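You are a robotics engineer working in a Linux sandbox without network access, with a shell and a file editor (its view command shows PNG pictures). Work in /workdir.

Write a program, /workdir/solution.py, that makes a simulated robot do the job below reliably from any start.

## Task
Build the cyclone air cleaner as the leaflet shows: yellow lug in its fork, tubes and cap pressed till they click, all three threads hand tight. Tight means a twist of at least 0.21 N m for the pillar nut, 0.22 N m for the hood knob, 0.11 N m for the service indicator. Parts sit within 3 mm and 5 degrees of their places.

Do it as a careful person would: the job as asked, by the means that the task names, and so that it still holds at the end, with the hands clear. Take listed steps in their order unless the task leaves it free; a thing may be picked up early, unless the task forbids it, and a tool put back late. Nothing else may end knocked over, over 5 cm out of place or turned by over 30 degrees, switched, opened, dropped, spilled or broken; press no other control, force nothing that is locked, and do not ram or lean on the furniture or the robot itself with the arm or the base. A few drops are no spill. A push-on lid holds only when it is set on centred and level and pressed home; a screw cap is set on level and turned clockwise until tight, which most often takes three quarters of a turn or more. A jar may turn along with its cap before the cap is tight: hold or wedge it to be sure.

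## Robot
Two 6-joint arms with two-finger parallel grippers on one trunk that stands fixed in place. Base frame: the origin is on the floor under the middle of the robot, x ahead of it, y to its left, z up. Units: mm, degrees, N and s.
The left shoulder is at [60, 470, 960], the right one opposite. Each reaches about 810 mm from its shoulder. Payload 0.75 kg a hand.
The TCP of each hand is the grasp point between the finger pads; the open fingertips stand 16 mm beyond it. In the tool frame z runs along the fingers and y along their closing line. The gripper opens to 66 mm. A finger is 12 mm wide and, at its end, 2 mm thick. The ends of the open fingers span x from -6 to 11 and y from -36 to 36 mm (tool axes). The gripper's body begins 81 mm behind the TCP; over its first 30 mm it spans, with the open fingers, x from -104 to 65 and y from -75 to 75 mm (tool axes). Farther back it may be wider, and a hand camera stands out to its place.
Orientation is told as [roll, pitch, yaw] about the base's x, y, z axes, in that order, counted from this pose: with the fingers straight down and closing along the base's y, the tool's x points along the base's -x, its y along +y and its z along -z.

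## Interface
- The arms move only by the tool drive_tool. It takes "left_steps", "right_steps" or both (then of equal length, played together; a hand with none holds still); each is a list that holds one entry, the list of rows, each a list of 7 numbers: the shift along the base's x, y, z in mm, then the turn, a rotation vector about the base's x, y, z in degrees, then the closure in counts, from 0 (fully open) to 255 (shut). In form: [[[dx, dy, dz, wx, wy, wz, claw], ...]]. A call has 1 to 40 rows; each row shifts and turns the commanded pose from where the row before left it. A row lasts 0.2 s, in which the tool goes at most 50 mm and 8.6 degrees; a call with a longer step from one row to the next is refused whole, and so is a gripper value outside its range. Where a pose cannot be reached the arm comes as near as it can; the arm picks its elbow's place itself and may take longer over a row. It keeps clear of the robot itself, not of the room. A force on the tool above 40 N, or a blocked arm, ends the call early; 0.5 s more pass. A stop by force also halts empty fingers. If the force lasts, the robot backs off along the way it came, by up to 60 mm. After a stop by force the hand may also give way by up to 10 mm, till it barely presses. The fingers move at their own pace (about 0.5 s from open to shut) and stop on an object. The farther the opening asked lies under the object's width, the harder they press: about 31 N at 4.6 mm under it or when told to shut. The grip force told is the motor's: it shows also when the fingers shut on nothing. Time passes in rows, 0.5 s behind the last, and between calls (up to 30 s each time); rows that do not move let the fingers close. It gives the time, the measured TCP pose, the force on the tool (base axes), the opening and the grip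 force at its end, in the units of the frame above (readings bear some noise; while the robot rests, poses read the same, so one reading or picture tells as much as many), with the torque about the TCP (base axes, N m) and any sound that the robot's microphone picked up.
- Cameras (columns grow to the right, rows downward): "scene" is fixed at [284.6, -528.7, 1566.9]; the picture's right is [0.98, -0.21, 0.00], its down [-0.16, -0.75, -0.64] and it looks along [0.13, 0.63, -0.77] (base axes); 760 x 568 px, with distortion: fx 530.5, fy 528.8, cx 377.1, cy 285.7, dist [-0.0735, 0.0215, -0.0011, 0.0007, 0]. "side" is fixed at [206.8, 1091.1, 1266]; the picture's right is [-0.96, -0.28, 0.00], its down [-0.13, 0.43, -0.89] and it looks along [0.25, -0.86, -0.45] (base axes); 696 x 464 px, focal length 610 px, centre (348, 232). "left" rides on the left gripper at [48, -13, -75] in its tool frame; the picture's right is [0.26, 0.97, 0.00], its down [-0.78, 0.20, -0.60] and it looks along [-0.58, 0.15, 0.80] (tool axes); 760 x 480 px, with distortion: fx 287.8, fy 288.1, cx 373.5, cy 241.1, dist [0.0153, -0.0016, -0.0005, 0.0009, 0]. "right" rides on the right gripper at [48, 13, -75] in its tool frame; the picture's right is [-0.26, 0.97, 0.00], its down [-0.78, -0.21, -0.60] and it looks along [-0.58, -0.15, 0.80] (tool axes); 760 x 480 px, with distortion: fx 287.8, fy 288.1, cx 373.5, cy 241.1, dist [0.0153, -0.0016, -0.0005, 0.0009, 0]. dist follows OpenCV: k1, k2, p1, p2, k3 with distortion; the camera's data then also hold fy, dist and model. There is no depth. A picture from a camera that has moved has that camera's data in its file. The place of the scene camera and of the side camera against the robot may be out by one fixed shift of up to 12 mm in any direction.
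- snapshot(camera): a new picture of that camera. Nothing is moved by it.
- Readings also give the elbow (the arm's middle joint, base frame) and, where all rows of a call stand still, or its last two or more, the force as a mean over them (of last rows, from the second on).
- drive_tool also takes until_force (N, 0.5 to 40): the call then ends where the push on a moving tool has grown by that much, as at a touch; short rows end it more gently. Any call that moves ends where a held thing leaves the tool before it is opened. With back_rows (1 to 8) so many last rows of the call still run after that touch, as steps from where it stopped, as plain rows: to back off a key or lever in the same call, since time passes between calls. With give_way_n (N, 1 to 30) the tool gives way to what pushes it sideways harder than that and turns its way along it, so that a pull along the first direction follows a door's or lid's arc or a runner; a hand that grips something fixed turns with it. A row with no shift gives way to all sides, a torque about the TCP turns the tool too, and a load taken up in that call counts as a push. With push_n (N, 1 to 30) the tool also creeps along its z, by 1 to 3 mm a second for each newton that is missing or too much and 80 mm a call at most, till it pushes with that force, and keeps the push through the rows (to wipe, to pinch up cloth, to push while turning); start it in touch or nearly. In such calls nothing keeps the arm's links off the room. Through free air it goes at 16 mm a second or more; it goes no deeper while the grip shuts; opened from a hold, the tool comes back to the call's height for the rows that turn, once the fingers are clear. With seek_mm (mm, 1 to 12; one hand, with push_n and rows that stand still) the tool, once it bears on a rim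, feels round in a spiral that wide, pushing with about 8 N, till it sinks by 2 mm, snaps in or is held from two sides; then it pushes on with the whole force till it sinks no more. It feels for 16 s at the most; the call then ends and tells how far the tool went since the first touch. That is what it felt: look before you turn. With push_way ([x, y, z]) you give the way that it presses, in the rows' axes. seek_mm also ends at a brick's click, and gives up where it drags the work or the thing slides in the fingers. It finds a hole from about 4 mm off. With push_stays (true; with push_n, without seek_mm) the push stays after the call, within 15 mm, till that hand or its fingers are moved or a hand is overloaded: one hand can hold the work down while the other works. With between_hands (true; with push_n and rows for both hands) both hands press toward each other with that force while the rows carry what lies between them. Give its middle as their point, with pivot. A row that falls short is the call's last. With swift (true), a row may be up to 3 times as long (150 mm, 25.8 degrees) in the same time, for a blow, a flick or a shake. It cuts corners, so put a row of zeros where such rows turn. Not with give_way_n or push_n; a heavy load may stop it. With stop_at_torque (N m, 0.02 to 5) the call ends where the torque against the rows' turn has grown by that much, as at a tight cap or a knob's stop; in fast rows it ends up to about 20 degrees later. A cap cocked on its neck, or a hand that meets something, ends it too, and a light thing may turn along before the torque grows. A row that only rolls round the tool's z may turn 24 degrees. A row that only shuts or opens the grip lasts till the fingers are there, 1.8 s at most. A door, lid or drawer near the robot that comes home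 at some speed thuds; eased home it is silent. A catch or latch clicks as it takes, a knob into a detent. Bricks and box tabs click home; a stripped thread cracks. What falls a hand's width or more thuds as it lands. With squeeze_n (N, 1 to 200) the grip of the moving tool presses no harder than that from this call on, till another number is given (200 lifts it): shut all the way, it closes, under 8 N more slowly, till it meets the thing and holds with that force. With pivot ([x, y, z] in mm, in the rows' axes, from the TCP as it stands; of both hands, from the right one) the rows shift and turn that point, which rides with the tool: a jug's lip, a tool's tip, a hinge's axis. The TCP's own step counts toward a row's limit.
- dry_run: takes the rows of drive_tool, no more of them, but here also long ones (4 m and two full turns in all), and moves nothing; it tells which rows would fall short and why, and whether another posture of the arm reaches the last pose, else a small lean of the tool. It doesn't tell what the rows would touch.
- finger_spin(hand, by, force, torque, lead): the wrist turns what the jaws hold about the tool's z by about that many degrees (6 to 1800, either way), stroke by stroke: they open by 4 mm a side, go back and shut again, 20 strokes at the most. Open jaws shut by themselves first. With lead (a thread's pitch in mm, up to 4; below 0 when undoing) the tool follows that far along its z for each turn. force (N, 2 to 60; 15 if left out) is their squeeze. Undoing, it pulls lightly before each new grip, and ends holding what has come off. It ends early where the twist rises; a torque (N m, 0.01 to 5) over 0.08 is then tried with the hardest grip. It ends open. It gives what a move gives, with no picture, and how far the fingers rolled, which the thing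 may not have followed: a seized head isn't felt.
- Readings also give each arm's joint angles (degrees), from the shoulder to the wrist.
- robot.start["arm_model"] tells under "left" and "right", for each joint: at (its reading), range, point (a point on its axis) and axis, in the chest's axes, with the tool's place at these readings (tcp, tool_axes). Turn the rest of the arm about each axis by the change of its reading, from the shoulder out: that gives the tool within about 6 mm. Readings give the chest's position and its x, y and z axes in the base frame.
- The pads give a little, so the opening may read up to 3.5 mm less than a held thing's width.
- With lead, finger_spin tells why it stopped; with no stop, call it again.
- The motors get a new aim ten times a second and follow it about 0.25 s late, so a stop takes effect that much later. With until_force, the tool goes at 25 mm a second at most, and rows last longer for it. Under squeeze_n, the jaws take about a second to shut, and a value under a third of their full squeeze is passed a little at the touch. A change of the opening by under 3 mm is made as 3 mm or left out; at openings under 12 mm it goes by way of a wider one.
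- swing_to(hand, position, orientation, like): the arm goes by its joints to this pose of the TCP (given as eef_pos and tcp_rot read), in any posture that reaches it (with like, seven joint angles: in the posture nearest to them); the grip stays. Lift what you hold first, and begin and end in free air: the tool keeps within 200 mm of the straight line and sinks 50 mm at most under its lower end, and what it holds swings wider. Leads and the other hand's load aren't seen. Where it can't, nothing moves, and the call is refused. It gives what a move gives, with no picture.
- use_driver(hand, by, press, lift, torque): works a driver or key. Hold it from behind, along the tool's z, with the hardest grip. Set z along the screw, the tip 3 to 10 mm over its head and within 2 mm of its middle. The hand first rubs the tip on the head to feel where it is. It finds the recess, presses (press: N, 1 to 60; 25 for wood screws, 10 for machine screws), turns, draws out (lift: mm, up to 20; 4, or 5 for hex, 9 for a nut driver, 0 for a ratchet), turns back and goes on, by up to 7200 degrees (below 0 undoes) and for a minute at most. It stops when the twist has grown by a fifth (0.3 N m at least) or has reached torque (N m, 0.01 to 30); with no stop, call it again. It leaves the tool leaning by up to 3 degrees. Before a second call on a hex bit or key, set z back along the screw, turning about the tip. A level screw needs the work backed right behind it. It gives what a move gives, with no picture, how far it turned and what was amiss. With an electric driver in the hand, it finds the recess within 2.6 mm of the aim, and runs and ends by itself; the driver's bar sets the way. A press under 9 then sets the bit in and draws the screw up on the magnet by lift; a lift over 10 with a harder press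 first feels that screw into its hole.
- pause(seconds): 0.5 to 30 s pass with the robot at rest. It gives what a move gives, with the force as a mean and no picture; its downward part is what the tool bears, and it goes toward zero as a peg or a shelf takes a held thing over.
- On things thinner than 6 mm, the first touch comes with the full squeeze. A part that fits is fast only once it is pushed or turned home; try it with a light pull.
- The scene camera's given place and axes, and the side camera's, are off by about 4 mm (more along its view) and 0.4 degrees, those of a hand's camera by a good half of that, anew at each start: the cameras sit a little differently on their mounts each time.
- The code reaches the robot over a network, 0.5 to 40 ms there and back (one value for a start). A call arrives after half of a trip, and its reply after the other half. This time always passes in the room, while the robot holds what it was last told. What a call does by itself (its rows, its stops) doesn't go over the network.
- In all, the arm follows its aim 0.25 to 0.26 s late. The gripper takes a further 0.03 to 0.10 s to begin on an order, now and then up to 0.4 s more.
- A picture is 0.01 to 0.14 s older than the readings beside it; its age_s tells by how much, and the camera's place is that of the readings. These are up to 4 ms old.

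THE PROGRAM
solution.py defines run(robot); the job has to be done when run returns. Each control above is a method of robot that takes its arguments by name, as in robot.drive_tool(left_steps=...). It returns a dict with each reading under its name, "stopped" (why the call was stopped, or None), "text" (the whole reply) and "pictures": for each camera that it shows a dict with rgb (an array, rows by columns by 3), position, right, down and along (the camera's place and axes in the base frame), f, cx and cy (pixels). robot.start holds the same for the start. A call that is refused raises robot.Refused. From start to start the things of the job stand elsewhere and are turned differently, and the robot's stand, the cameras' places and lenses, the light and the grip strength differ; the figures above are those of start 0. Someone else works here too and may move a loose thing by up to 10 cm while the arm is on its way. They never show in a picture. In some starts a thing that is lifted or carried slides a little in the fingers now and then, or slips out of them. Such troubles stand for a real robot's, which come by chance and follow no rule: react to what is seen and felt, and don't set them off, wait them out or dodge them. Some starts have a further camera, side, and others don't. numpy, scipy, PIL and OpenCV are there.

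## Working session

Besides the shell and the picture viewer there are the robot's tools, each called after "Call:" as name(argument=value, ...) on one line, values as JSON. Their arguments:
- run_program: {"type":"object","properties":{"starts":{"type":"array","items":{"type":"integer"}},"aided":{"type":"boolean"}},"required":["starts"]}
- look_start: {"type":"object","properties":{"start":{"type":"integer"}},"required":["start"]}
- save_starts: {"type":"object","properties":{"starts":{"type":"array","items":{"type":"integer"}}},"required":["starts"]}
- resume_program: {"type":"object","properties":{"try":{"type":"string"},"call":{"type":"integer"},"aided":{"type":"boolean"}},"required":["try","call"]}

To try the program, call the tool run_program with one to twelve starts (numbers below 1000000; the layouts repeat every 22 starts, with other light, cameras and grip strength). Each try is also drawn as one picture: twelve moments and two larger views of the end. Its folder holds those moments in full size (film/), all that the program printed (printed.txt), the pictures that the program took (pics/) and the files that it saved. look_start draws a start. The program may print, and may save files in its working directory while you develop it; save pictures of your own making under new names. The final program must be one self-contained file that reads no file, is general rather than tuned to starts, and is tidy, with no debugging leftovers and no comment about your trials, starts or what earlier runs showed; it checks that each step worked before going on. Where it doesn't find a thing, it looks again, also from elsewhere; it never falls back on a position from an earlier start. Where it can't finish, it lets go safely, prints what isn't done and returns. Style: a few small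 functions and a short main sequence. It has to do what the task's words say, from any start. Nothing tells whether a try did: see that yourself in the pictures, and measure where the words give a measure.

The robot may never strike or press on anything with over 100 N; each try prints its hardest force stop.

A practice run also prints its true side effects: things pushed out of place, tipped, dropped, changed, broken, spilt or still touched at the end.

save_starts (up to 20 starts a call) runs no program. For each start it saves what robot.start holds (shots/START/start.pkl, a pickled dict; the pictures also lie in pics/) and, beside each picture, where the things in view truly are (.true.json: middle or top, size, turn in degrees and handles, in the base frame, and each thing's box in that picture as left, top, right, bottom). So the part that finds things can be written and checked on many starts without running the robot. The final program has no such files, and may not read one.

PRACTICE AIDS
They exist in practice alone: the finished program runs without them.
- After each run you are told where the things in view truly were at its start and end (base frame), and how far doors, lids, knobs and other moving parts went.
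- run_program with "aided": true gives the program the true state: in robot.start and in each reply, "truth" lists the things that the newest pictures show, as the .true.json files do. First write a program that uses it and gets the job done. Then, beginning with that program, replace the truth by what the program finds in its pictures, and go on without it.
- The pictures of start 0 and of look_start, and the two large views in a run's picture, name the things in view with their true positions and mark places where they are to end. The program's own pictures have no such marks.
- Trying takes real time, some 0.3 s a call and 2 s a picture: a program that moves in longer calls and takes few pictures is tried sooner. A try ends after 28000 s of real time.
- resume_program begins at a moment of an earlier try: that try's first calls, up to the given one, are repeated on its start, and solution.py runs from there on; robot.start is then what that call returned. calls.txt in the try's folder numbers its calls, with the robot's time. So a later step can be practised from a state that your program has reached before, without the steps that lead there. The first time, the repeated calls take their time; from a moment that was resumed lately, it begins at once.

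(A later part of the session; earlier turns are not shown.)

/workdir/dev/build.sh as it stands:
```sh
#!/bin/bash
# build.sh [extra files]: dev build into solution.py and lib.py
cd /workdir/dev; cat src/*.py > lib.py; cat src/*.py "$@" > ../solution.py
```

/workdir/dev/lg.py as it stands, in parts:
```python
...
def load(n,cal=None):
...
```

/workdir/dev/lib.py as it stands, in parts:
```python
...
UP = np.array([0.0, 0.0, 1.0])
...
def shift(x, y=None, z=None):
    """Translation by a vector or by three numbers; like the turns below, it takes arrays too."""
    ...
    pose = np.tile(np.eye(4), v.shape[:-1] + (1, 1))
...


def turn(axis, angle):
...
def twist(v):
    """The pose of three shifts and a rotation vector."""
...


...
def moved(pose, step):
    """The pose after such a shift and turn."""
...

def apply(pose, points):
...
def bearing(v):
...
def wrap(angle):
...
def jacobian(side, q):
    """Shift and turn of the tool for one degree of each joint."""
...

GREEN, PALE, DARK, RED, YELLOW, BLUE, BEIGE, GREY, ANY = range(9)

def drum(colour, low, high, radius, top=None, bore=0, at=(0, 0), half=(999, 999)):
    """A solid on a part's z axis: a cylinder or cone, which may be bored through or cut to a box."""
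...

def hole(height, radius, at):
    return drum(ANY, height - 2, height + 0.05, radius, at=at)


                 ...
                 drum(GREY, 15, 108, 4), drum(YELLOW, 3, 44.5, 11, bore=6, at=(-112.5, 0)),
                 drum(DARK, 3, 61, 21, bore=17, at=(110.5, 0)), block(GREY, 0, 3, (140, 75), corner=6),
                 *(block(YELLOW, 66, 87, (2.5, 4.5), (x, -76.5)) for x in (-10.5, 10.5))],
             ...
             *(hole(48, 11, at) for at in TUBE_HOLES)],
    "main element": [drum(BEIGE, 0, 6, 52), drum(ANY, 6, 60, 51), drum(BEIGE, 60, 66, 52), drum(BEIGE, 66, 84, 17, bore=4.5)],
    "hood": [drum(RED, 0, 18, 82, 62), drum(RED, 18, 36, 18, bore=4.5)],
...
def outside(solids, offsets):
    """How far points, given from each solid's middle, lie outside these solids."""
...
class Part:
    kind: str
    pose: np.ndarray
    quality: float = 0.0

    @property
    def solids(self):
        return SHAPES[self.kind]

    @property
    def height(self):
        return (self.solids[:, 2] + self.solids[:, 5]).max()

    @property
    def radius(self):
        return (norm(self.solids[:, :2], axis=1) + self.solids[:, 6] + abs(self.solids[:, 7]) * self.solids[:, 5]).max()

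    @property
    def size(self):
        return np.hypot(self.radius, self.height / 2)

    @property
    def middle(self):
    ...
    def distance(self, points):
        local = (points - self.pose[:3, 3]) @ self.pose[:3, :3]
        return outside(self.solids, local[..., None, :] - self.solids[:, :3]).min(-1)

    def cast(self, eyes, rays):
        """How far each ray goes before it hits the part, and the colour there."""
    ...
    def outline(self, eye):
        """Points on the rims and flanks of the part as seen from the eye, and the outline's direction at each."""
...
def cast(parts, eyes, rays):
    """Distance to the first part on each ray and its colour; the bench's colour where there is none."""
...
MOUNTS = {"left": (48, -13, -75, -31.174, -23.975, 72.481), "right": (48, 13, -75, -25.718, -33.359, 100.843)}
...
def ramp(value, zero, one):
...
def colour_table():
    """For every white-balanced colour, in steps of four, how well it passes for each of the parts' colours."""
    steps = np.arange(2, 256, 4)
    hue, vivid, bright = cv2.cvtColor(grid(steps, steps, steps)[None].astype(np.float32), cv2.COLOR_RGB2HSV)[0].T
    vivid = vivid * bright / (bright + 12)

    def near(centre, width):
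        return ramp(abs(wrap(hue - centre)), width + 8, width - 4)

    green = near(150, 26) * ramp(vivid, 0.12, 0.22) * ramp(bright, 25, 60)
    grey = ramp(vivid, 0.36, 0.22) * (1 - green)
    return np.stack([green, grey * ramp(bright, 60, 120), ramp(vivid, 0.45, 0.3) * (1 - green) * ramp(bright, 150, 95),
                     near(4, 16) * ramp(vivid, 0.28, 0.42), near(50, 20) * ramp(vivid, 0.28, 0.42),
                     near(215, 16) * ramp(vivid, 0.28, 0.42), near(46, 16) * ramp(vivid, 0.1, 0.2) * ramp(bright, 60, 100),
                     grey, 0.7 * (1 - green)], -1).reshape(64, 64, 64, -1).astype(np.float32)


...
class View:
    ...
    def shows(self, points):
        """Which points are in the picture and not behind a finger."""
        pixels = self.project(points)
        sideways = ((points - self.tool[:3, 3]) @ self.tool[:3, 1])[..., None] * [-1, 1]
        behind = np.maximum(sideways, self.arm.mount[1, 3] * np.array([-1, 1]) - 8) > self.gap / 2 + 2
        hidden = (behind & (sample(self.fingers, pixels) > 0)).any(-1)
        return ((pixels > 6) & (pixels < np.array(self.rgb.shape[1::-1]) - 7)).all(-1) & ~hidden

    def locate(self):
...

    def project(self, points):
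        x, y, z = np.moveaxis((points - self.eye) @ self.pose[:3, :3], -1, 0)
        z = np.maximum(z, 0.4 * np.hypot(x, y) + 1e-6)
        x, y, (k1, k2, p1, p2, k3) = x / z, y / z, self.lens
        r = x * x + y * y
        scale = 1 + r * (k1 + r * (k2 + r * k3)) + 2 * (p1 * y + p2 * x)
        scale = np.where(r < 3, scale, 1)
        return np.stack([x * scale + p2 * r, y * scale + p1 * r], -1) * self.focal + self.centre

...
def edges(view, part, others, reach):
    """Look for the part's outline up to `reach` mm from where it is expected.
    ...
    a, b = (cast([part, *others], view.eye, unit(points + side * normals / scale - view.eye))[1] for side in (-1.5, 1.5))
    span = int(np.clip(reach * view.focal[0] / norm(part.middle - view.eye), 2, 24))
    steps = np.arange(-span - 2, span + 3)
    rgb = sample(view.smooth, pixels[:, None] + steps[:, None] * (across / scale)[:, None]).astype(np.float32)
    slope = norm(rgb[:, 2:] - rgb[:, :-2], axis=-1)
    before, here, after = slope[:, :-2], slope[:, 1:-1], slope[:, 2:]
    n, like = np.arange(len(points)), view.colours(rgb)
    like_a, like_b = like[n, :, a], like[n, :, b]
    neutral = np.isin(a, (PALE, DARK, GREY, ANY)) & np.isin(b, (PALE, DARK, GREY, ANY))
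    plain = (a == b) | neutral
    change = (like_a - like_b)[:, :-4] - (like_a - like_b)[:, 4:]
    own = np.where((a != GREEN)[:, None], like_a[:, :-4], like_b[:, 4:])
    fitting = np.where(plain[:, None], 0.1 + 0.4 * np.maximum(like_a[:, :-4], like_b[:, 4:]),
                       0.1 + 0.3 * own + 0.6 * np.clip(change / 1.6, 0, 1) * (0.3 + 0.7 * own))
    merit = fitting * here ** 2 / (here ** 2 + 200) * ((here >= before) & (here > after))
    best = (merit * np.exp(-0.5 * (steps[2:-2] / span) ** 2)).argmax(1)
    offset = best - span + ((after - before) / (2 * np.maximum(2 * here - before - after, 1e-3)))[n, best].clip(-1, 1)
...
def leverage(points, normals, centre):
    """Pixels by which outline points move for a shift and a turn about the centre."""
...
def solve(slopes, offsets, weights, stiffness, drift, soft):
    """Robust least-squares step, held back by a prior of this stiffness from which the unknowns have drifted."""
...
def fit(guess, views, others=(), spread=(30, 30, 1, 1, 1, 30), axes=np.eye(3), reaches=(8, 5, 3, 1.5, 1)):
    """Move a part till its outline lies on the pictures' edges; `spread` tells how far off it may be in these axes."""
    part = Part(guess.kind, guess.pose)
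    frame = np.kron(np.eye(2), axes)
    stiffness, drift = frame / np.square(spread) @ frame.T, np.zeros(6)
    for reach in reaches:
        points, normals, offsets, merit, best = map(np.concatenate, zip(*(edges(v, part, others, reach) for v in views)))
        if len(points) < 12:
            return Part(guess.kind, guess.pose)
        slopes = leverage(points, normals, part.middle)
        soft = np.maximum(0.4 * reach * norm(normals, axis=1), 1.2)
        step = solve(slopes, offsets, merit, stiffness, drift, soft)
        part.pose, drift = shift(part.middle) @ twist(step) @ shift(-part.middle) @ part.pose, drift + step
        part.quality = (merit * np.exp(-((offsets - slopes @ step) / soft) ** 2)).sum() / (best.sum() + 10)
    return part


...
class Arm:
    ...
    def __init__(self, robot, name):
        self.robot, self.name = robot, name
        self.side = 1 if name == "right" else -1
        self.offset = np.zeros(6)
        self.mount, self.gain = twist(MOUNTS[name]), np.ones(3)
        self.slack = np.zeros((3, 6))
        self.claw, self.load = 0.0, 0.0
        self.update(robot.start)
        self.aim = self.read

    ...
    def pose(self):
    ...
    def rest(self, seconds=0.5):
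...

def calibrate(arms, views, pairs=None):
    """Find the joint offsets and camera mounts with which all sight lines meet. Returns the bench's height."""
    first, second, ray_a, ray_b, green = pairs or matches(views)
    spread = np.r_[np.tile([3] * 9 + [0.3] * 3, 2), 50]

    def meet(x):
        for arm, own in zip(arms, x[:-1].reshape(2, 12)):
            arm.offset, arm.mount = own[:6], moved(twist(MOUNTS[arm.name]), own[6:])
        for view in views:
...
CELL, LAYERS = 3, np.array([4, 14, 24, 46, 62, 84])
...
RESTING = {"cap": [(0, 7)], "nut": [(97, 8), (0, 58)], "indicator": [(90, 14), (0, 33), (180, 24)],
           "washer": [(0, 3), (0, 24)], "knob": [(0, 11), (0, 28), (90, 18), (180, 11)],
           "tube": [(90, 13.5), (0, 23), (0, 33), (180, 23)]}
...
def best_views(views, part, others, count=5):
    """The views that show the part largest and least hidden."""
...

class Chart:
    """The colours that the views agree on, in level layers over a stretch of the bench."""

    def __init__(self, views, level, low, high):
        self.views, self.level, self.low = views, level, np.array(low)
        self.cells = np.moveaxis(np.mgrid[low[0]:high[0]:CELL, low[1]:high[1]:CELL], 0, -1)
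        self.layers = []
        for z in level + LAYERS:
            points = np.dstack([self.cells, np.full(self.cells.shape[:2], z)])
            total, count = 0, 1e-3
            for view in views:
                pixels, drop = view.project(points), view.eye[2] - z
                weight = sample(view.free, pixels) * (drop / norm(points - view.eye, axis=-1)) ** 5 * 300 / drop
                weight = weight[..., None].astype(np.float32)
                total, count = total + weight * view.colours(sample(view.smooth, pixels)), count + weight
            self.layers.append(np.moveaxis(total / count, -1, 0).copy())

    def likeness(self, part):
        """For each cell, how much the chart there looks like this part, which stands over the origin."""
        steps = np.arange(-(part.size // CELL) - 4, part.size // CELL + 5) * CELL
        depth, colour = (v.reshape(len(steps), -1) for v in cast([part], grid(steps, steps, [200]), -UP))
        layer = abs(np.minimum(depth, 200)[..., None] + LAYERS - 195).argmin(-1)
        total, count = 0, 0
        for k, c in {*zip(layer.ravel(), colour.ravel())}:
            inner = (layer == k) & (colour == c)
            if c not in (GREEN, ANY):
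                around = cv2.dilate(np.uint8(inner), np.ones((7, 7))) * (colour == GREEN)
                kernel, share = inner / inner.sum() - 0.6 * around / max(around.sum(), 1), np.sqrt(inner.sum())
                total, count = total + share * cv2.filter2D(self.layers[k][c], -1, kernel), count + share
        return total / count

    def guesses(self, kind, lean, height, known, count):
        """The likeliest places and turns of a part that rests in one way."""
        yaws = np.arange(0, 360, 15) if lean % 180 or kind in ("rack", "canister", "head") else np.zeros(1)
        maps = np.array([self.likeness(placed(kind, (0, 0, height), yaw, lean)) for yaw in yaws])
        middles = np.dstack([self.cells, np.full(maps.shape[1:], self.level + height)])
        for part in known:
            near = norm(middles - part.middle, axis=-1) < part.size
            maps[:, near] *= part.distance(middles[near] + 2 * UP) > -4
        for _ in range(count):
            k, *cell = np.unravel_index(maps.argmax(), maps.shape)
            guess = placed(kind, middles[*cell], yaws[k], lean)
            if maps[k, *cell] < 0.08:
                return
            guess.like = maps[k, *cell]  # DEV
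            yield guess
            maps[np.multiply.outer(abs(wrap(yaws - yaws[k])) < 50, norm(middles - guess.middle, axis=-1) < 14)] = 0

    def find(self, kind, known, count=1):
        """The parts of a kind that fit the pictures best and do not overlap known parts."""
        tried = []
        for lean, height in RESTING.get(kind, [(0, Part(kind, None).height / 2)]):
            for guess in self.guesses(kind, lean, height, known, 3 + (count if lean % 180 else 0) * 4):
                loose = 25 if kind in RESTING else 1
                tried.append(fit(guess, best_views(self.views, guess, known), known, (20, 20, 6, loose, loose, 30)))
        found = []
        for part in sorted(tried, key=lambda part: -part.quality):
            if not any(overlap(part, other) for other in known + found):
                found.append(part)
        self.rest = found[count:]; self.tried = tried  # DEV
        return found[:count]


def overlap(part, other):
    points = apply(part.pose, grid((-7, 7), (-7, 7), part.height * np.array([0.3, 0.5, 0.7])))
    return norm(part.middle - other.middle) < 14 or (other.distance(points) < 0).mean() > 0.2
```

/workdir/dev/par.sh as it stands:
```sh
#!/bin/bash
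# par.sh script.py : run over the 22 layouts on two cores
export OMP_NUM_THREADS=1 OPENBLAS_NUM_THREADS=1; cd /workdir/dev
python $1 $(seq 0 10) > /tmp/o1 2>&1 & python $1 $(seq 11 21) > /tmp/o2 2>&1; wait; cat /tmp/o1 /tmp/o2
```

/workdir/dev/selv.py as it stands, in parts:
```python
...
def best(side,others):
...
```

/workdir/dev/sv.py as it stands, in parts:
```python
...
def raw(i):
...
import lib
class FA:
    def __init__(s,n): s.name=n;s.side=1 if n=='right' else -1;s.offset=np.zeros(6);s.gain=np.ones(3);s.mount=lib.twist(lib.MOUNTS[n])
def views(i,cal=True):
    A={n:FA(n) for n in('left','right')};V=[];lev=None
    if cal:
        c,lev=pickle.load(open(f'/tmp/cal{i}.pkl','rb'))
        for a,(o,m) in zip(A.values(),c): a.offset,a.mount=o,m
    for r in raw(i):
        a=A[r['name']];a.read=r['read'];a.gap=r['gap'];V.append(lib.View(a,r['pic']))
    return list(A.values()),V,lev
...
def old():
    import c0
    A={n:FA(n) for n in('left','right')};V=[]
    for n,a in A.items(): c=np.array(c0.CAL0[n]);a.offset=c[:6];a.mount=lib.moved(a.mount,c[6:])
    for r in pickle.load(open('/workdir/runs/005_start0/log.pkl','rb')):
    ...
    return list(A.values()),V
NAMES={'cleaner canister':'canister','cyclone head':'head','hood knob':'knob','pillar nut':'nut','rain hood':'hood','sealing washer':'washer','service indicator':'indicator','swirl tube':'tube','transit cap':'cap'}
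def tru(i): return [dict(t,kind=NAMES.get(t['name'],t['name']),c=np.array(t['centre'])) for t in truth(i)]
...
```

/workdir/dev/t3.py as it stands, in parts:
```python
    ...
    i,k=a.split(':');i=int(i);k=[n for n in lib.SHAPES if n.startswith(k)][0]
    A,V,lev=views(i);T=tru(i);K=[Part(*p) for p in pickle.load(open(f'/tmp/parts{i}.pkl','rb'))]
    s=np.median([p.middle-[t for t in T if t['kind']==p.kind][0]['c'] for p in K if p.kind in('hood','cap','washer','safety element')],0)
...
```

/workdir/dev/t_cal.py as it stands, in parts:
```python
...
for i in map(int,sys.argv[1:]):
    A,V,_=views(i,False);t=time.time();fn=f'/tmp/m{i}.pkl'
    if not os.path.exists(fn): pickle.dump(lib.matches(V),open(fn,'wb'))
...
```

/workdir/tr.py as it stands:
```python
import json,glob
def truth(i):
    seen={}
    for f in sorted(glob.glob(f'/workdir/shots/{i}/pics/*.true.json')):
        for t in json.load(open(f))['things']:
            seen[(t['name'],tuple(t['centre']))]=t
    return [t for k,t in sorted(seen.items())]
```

View /workdir/v/a.png

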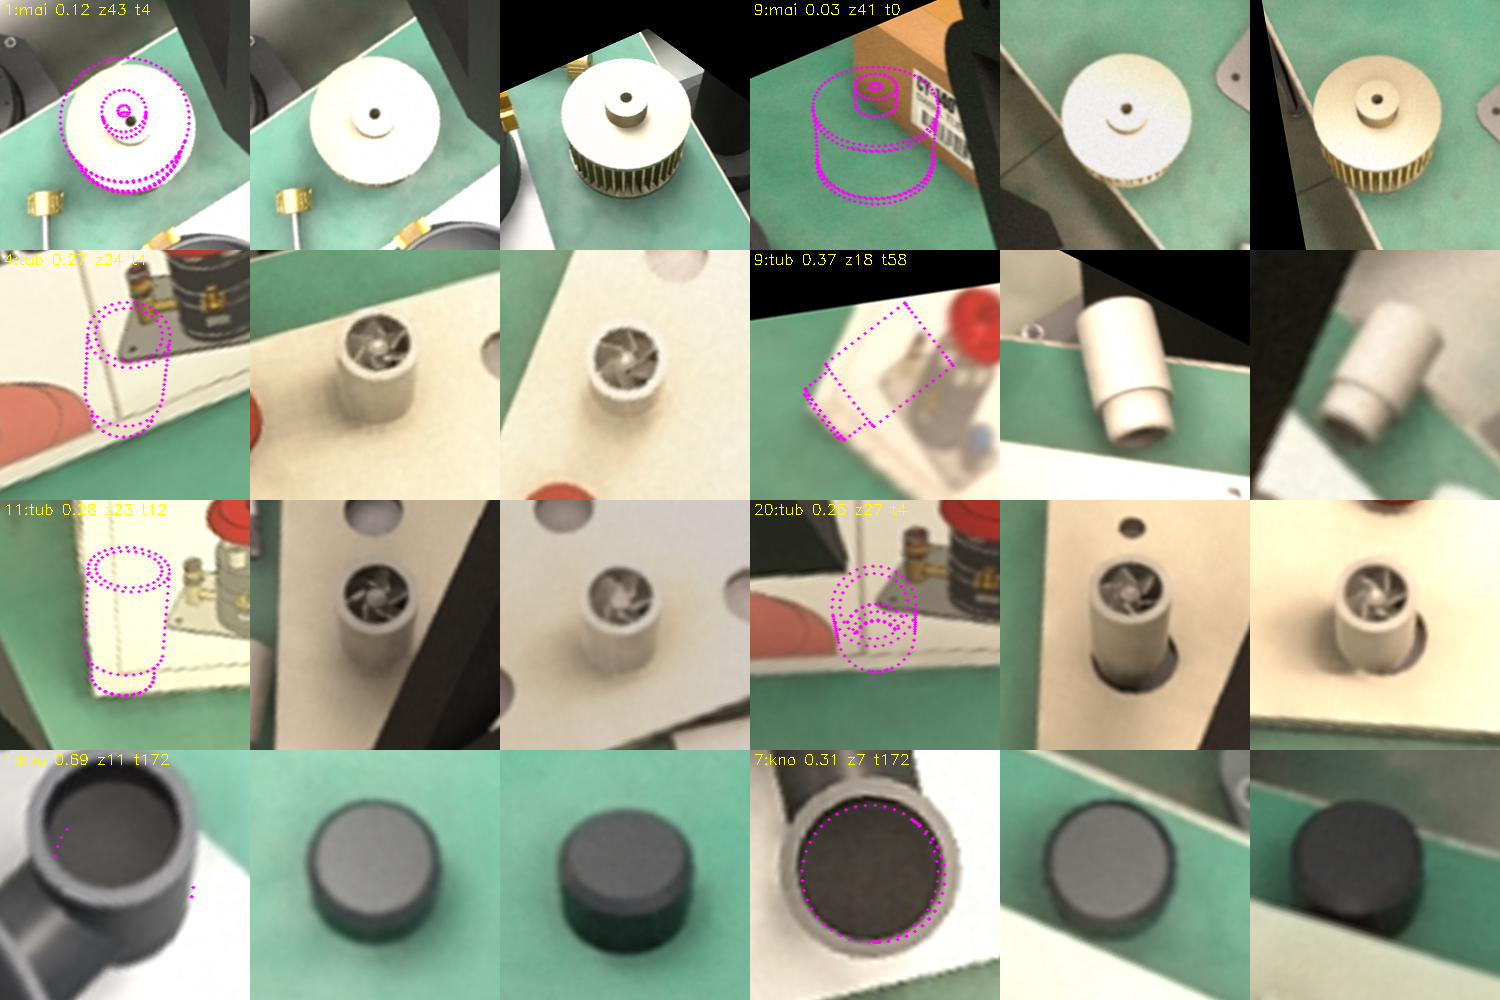

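```bash
cd /workdir/dev; python - <<'E'
def sub(f,*prs):
    s=open(f).read()
    for a,b in zip(prs[::2],prs[1::2]):
        assert s.count(a)==1,(f,a,s.count(a));s=s.replace(a,b)
    open(f,'w').write(s)
open('ed.py','w').write('''def sub(f,*prs):
    import glob
    f=(glob.glob('/workdir/dev/src/'+f+'*')+[f])[0];s=open(f).read()
    for a,b in zip(prs[::2],prs[1::2]):
        if isinstance(a,tuple):
            assert s.count(a[0])==1,(f,a[0],s.count(a[0]));i=s.index(a[0]);j=s.index(a[1],i) if a[1] else len(s);s=s[:i]+b+s[j:]
        else:
            assert s.count(a)==1,(f,a,s.count(a));s=s.replace(a,b)
    open(f,'w').write(s)
''')
from ed import sub
sub('20','''def hole(height, radius, at):
    return drum(ANY, height - 2, height + 0.05, radius, at=at)''','''def hole(height, radius, at, depth=8):
    return drum(HOLE, height - depth, height + 0.05, radius, at=at)''',
'BEIGE, GREY, ANY = range(9)','BEIGE, GREY, PLEATS, HOLE = range(10)','drum(ANY, 6, 60, 51)','drum(PLEATS, 6, 60, 51)',
'drum(DARK, 3, 61, 21, bore=17, at=(110.5, 0)), block','drum(DARK, 3, 61, 21, at=(110.5, 0)), hole(61, 17, (110.5, 0)), block',
'''        return outside(self.solids, local[..., None, :] - self.solids[:, :3]).min(-1)
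''','''        gaps, void = outside(self.solids, local[..., None, :] - self.solids[:, :3]), self.solids[:, -1] == HOLE
        solid = gaps[..., ~void].min(-1)
        return np.maximum(solid, -gaps[..., void].min(-1)) if void.any() else solid
''')
sub('30','ramp(bright, 150, 95)','ramp(bright, 175, 115)',
('near(46, 16) * ramp(vivid, 0.1','.reshape(64'),'''beige, grey, 1 - green, 0.7 * (1 - green)], -1)''',
'''    return np.stack([green,''','''    beige = np.maximum(near(46, 18) * ramp(vivid, 0.05, 0.16) * ramp(bright, 50, 90), 0.8 * grey * ramp(bright, 160, 200))
    return np.stack([green,''',
'np.isin(a, (PALE, DARK, GREY, ANY)) & np.isin(b, (PALE, DARK, GREY, ANY))','np.isin([a, b], (PALE, DARK, BEIGE, GREY, PLEATS, HOLE)).all(0)',
'(best.sum() + 10)','(best.sum() + 10 * len(views))',
'''    def project(self, points):''','''    def sensitivity(self):
        """Shift and turn of this camera for a unit of each joint offset and mount error of both arms."""
        joints = jacobian(self.arm.side, self.read + self.arm.offset)
        joints[:3] += np.radians(np.cross(joints[3:].T, self.eye - self.tool[:3, 3])).T
        own = np.c_[joints, np.kron(np.eye(2), self.tool[:3, :3])]
        return np.c_[own * (self.arm.side < 0), own * (self.arm.side > 0)]

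    def project(self, points):''')
sub('50',('def calibrate(',None),'''def sight_lines(views, pairs):
    """For each landmark: its slopes by the arms' errors, the pixels by which its sight lines miss, and its height."""
    first, second, *rays, _ = pairs
    poses, moves = np.array([view.pose[:3] for view in views]), np.array([view.sensitivity() for view in views])
    a, b = (np.einsum("nij,nj->ni", poses[k, :, :3], ray) for k, ray in zip((first, second), rays))
    base, normal = poses[second, :, 3] - poses[first, :, 3], np.cross(a, b)
    across_a, across_b = np.cross(b, base), np.cross(base, a)
    scale = views[0].focal[0] / np.hypot(norm(across_a, axis=1), norm(across_b, axis=1))
    slopes = (np.einsum("ni,nij->nj", np.c_[-normal, np.radians(np.cross(a, across_a))], moves[first])
              + np.einsum("ni,nij->nj", np.c_[normal, np.radians(np.cross(b, across_b))], moves[second]))
    height = poses[first, 2, 3] - a[:, 2] * (across_a * normal).sum(1) / (normal ** 2).sum(1)
    return slopes * scale[:, None], -scale * (normal * base).sum(1), height


def correct(arms, slopes, offsets, weights, soft):
    """One step in the arms' errors and in any further unknowns; returns the step in the latter."""
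    spread = np.r_[np.tile([1.5, 0.5, 0.5, 3, 2, 3, 2.5, 2.5, 2.5, 0.3, 0.3, 0.3], 2), np.full(slopes.shape[1] - 24, 10)]
    drift = np.r_[arms[0].error, arms[1].error, 0 * spread[24:]]
    step = solve(slopes, offsets, weights, np.diag(0.3 / spread ** 2), drift, soft)
    for arm, own in zip(arms, step[:24].reshape(2, 12)):
        arm.error = arm.error + own
    return step[24:]


def calibrate(arms, views, pairs):
    """Find the joint offsets and camera mounts with which all sight lines meet; returns the bench's height."""
    for soft in (12, 6, 3, 1.5, 1, 1):
        slopes, miss, height = sight_lines(views, pairs)
        correct(arms, slopes, miss, 1, soft)
        for view in views:
            view.locate()
    return np.median(height[pairs[-1] & (abs(miss) < 1)])


def sharpen(arms, views, pairs, parts, level):
    """Refine the calibration on the outlines of parts that stand upright on the bench; returns the bench's height."""
    unknowns = np.eye(1 + 3 * len(parts))
    for reach in (5, 3, 2, 1, 1):
        slopes, miss, _ = sight_lines(views, pairs)
        rows = [(np.c_[slopes, np.zeros((len(miss), len(unknowns)))], miss, np.ones(len(miss)))]
        for (k, part), view in itertools.product(enumerate(parts), views):
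            part.pose = shift(*part.pose[:2, 3], level) @ turn("z", bearing(part.pose[:, 0]))
            points, normals, offsets, merit, _ = edges(view, part, parts[:k] + parts[k + 1:], reach)
            own = leverage(points, normals, part.middle)[:, [2, 0, 1, 5]] @ unknowns[[0, 3 * k + 1, 3 * k + 2, 3 * k + 3]]
            rows.append((np.c_[-leverage(points, normals, view.eye) @ view.sensitivity(), own], offsets, merit))
        step = correct(arms, *map(np.concatenate, zip(*rows)), max(1, reach / 2))
        level += step[0]
        for part, (x, y, yaw) in zip(parts, step[1:].reshape(-1, 3)):
            part.pose = moved(part.pose, [x, y, step[0], 0, 0, yaw])
        for view in views:
            view.locate()
    return level
''')
sub('40','''        self.offset = np.zeros(6)
        self.mount, self.gain = twist(MOUNTS[name]), np.ones(3)
''','''        self.error, self.gain = np.zeros(12), np.ones(3)
''','''    @property
    def q(self):''','''    @property
    def offset(self):
        return self.error[:6]

    @property
    def mount(self):
        return moved(twist(MOUNTS[self.name]), self.error[6:])

    @property
    def q(self):''')
sub('30','self.arm.mount[1, 3] * np','MOUNTS[self.arm.name][1] * np')
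sub('55','(GREEN, ANY)','(GREEN, HOLE)','''            self.layers.append(np.moveaxis(total / count, -1, 0).copy())
''','''            self.layers.append(np.moveaxis(total / count, -1, 0).copy())
        self.bare = cv2.morphologyEx(np.uint8(self.layers[0][GREEN] > 0.5), cv2.MORPH_OPEN, disc(5))
        self.bench = cv2.fillConvexPoly(0 * self.bare, cv2.convexHull(cv2.findNonZero(self.bare)), 1)

    def clutter(self, known):
        """Cells under large things that are no known parts."""
        covered = self.layers[0][GREEN] < 0.25
        for part in known:
            eyes = np.c_[self.cells.reshape(-1, 2), np.full(covered.size, self.level + 300)]
            covered &= cast([part], eyes, -UP)[1].reshape(covered.shape) == GREEN
        return cv2.morphologyEx(np.uint8(covered), cv2.MORPH_OPEN, disc(48))
''','''class Chart:''','''def disc(radius):
    return cv2.getStructuringElement(cv2.MORPH_ELLIPSE, (2 * (radius // CELL) + 1,) * 2)


class Chart:''',
'''        for part in known:
            near =''','''        maps *= cv2.dilate(self.bench, disc(6)) * (1 - self.clutter(known) if kind in RESTING else 1)
        for part in known:
            near =''',
('    def find(',None),'''    def find(self, kind, known, count=1):
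        """The parts of a kind that fit the pictures best and do not overlap known parts."""
        ways = RESTING.get(kind, [(0, Part(kind, None).height / 2)])
        guesses = [guess for lean, height in ways
                   for guess in self.guesses(kind, lean, height, known, 4 + 4 * count * (lean % 180 > 0))]
        for rack in (part for part in known if part.kind == "rack" and kind in ("tube", "indicator", "nut")):
            guesses += [Part(kind, rack.pose @ shift(x, y, 10)) for x, y in rack.solids[1:9, :2]]
        loose = 25 if kind in RESTING else 1
        spread = (20, 20, 6, loose, loose, 30)
        tried = [fit(guess, best_views(self.views, guess, known), known, spread) for guess in guesses]
        found = []
        for part in sorted(tried, key=lambda part: -part.quality):
            if len(found) < count + 1 and stands_free(part, known + found, self.level):
                found.append(right_way_round(part, best_views(self.views, part, known, 8), known + found, spread))
        self.rest = found[count:]; self.tried = tried  # DEV
        return found[:count]


def stands_free(part, others, level):
    """Whether a part can be where it was fitted: on or near the bench, and not inside anything."""
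    points = part.outline(part.middle + 500)[0]
    inside = any(norm(part.middle - other.middle) < 10 or (other.distance(points) < -2.5).mean() > 0.1 for other in others)
    return -6 < points[:, 2].min() - level < 34 and not inside


def right_way_round(part, views, others, spread):
    """Fit a part afresh in each of the poses in which it looks much the same, and keep the best."""
    turns = {"head": turn("z", np.arange(60, 360, 60)), "canister": [turn("z", 180)], "rack": [turn("z", 180)]}
    flip = [shift(0, 0, part.height) @ turn("y", 180)] * (part.kind in ("tube", "knob"))
    fits = [fit(Part(part.kind, part.pose @ change), views, others, spread, reaches=(4, 2, 1))
            for change in (np.eye(4), *turns.get(part.kind, flip))]
    return max(fits, key=lambda fitted: fitted.quality + 0.02 * fitted.pose[2, 2])
''')
sub('sv.py',("class FA:","    for r in raw(i)"),'''class FA(lib.Arm):
    def __init__(s,n): s.name=n;s.side=1 if n=='right' else -1;s.error=np.zeros(12);s.gain=np.ones(3)
def views(i,cal=True):
    A={n:FA(n) for n in('left','right')};V=[];lev=None
    if cal:
        c,lev=pickle.load(open(f'/tmp/cal{i}.pkl','rb'))
        for a,e in zip(A.values(),c): a.error=e
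''',"c=np.array(c0.CAL0[n]);a.offset=c[:6];a.mount=lib.moved(a.mount,c[6:])","a.error=np.array(c0.CAL0[n])")
E
./build.sh e1.py; cat > t_find.py <<'E'
from sv import *
import time
for i in map(int,sys.argv[1:]):
    A,V,_=views(i,False);T=tru(i);t0=time.time();M=pickle.load(open(f'/tmp/m{i}.pkl','rb'));lev0=lev=lib.calibrate(A,V,M)
    C=lib.Chart(V,lev,(210,-560),(900,880));K=[];o=[]
    for k in lib.SHAPES:
        if k=='cap': e0=np.r_[A[0].error,A[1].error];lev=lib.sharpen(A,V,M,K,lev);C=lib.Chart(V,lev,(210,-560),(900,880))
        f=C.find(k,K,6 if k=='tube' else 1);K+=f;o.append((k,f,C.rest[0].quality if C.rest else 0))
    mid=lambda p:apply(p.pose,[0,{'head':-5,'canister':-3}.get(p.kind,0),p.height/2])[0]
    P=np.array([mid(p) for p in K[1:]]);Q=np.array([min([t['c'] for t in T if t['kind']==p.kind],key=lambda c:norm(c-p.middle)) for p in K[1:]]);g=norm(P-Q,axis=1)<25
    R=lib.Rotation.align_vectors(P[g]-P[g].mean(0),Q[g]-Q[g].mean(0))[0];E=norm(R.apply(Q-Q[g].mean(0))+P[g].mean(0)-P,axis=1);txt=''
    for k,f,r in o:
        e=[E[K.index(p)-1]*(k!='rack')+sum(abs(lib.wrap(bearing(p.pose[:3,0])-t['yaw']))/2 for t in T if t['kind']==k and k in('head','canister')) for p in f]
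        txt+=' %s %d/%d%s'%(k[:3],min([p.quality for p in f]or[0])*100,r*100,' ERR%d'%max(e or[99]) if max(e or[99])>3 else '')
    print(i,'%.0fs lev %.1f %+.1f'%(time.time()-t0,lev,lev-lev0),'rot',R.as_rotvec(degrees=True).round(1),'rms %.1f'%np.sqrt(np.mean(E[g]**2)),txt,flush=True)
    pickle.dump([(p.kind,p.pose,p.quality) for p in K],open(f'/tmp/parts{i}.pkl','wb'));pickle.dump(([a.error for a in A],lev),open(f'/tmp/cal{i}.pkl','wb'))
E
time ./par.sh t_find.py
```

```text
0 51s lev 737.7 -0.3 rot [-0.   0.2  0.2] rms 0.7  rac 71/0 can 57/24 hea 58/0 mai 55/17 hoo 72/0 saf 51/7 cap 63/0 nut 46/23 ind 56/14 was 63/22 kno 66/29 tub 43/32
1 52s lev 738.8 -0.4 rot [0.  0.2 0.1] rms 1.0  rac 57/0 can 51/23 hea 52/0 mai 47/10 hoo 70/19 saf 53/0 cap 69/0 nut 34/24 ind 36/13 was 71/7 kno 59/23 tub 32/31
2 52s lev 740.4 -3.1 rot [ 0.   0.1 -0.1] rms 0.9  rac 62/0 can 57/27 hea 50/0 mai 56/15 hoo 70/16 saf 53/0 cap 49/0 nut 42/19 ind 56/15 was 63/20 kno 55/20 tub 38/24
3 53s lev 738.1 -1.3 rot [ 0.1  0.2 -0.4] rms 1.3  rac 64/0 can 54/23 hea 46/0 mai 57/5 hoo 68/0 saf 55/3 cap 70/0 nut 35/23 ind 50/15 was 60/38 kno 52/20 tub 35/30
4 42s lev 740.4 -0.7 rot [ 0.  -0.  -0.4] rms 1.1  rac 68/0 can 57/26 hea 56/0 mai 52/29 hoo 71/0 saf 49/0 cap 64/0 nut 34/21 ind 47/16 was 66/14 kno 58/18 tub 41/25
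5 42s lev 740.9 +1.2 rot [ 0.  -0.1  0.6] rms 1.4  rac 60/0 can 53/20 hea 49/0 mai 47/19 hoo 69/28 saf 49/5 cap 73/0 nut 35/11 ind 47/10 was 59/29 kno 59/21 tub 30/25
6 47s lev 741.3 -0.1 rot [ 0.  -0.  -0.5] rms 1.0  rac 55/0 can 58/25 hea 53/0 mai 57/13 hoo 69/38 saf 51/0 cap 52/0 nut 38/18 ind 50/8 was 57/14 kno 55/8 tub 35/34 ERR64
7 50s lev 742.5 -0.2 rot [-0.  -0.1  1. ] rms 1.6  rac 60/0 can 52/20 hea 43/0 mai 52/18 hoo 69/0 saf 47/0 cap 70/0 nut 42/19 ind 48/19 was 65/10 kno 51/0 tub 32/45 ERR212
8 56s lev 743.0 -1.3 rot [ 0.   0.  -0.8] rms 0.9  rac 65/0 can 48/18 hea 51/0 mai 50/13 hoo 70/13 saf 47/5 cap 60/0 nut 40/19 ind 44/17 was 73/19 kno 65/25 tub 40/30
9 54s lev 740.3 -3.3 rot [ 0.   0.1 -0.5] rms 0.9  rac 60/0 can 52/22 hea 54/0 mai 43/15 hoo 66/0 saf 48/6 cap 63/0 nut 38/10 ind 45/11 was 59/13 kno 57/16 tub 31/27
10 52s lev 741.4 +0.0 rot [-0.  0.  0.] rms 1.1  rac 67/0 can 55/23 hea 53/0 mai 50/11 hoo 69/0 saf 45/0 cap 68/0 nut 39/12 ind 47/11 was 69/25 kno 60/19 tub 30/22
11 52s lev 741.4 +0.5 rot [ 0.  -0.1  0.4] rms 2.3  rac 63/0 can 54/0 hea 59/0 mai 55/14 hoo 71/19 saf 50/4 cap 66/0 nut 25/17 ERR6 ind 58/16 was 62/34 kno 52/24 tub 29/43 ERR61
12 53s lev 739.1 -0.1 rot [-0.1  0.  -0.2] rms 0.7  rac 70/0 can 57/25 hea 53/0 mai 56/16 hoo 68/13 saf 57/5 cap 63/0 nut 39/19 ind 55/14 was 68/16 kno 59/17 tub 36/29
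13 52s lev 741.5 -2.1 rot [-0.   0.  -0.2] rms 1.2  rac 71/0 can 57/0 hea 53/0 mai 51/17 hoo 77/12 saf 49/0 cap 66/0 nut 35/19 ind 59/16 was 67/14 kno 48/20 tub 39/24
14 53s lev 740.6 -0.7 rot [ 0.   0.1 -0.1] rms 1.5  rac 60/0 can 54/30 hea 52/0 ERR33 mai 56/14 hoo 72/10 saf 57/9 cap 52/0 nut 51/14 ind 48/14 was 49/13 kno 70/17 tub 35/43 ERR95
15 42s lev 738.3 +0.7 rot [-0.  0. -0.] rms 1.0  rac 75/0 can 60/0 hea 56/0 mai 51/16 hoo 75/14 saf 50/0 cap 63/0 nut 44/19 ind 51/17 was 73/21 kno 69/19 tub 40/42 ERR70
16 42s lev 736.0 +0.2 rot [-0.   0.2  0.7] rms 0.8  rac 63/0 can 57/33 hea 56/0 mai 50/21 hoo 71/67 saf 48/5 cap 68/0 nut 43/23 ind 53/16 was 72/12 kno 62/17 tub 43/27
17 48s lev 740.2 -1.5 rot [-0.  -0.   0.8] rms 1.0  rac 68/0 can 57/26 hea 52/0 mai 52/14 hoo 71/24 saf 46/0 cap 42/0 nut 41/18 ind 55/14 was 59/15 kno 54/22 tub 44/24
18 49s lev 738.0 +1.8 rot [-0.1  0.3  0.3] rms 1.0  rac 74/0 can 60/21 hea 55/0 mai 48/16 hoo 78/12 saf 42/7 cap 66/0 nut 39/17 ind 55/16 was 71/13 kno 68/18 tub 37/42 ERR143
19 54s lev 740.2 -0.5 rot [-0.   0.1 -0.6] rms 0.8  rac 74/0 can 51/27 hea 56/0 mai 53/0 hoo 77/0 saf 45/4 cap 66/0 nut 42/23 ind 60/14 was 66/0 kno 57/23 tub 42/14
20 55s lev 743.6 -1.8 rot [-0.  -0.4 -1.2] rms 1.3  rac 64/0 can 53/24 hea 53/0 mai 48/15 hoo 72/0 saf 44/11 cap 62/0 nut 33/14 ind 45/18 was 57/33 kno 47/24 tub 36/22
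21 53s lev 739.6 -0.1 rot [-0.   0.1  0.5] rms 0.8  rac 71/0 can 47/20 hea 53/0 mai 50/10 hoo 70/0 saf 47/0 cap 69/0 nut 40/20 ind 48/11 was 72/15 kno 65/20 tub 32/25
real	9m19.057s
user	18m22.842s
sys	0m1.253s
```

```bash
cd /workdir/dev; export OMP_NUM_THREADS=1 OPENBLAS_NUM_THREADS=1; python t3.py 6:tub 7:tub 11:tub 14:tub 15:tub 18:tub 14:hea 11:nut 5:tub 10:tub
```

```text
(no output)
```

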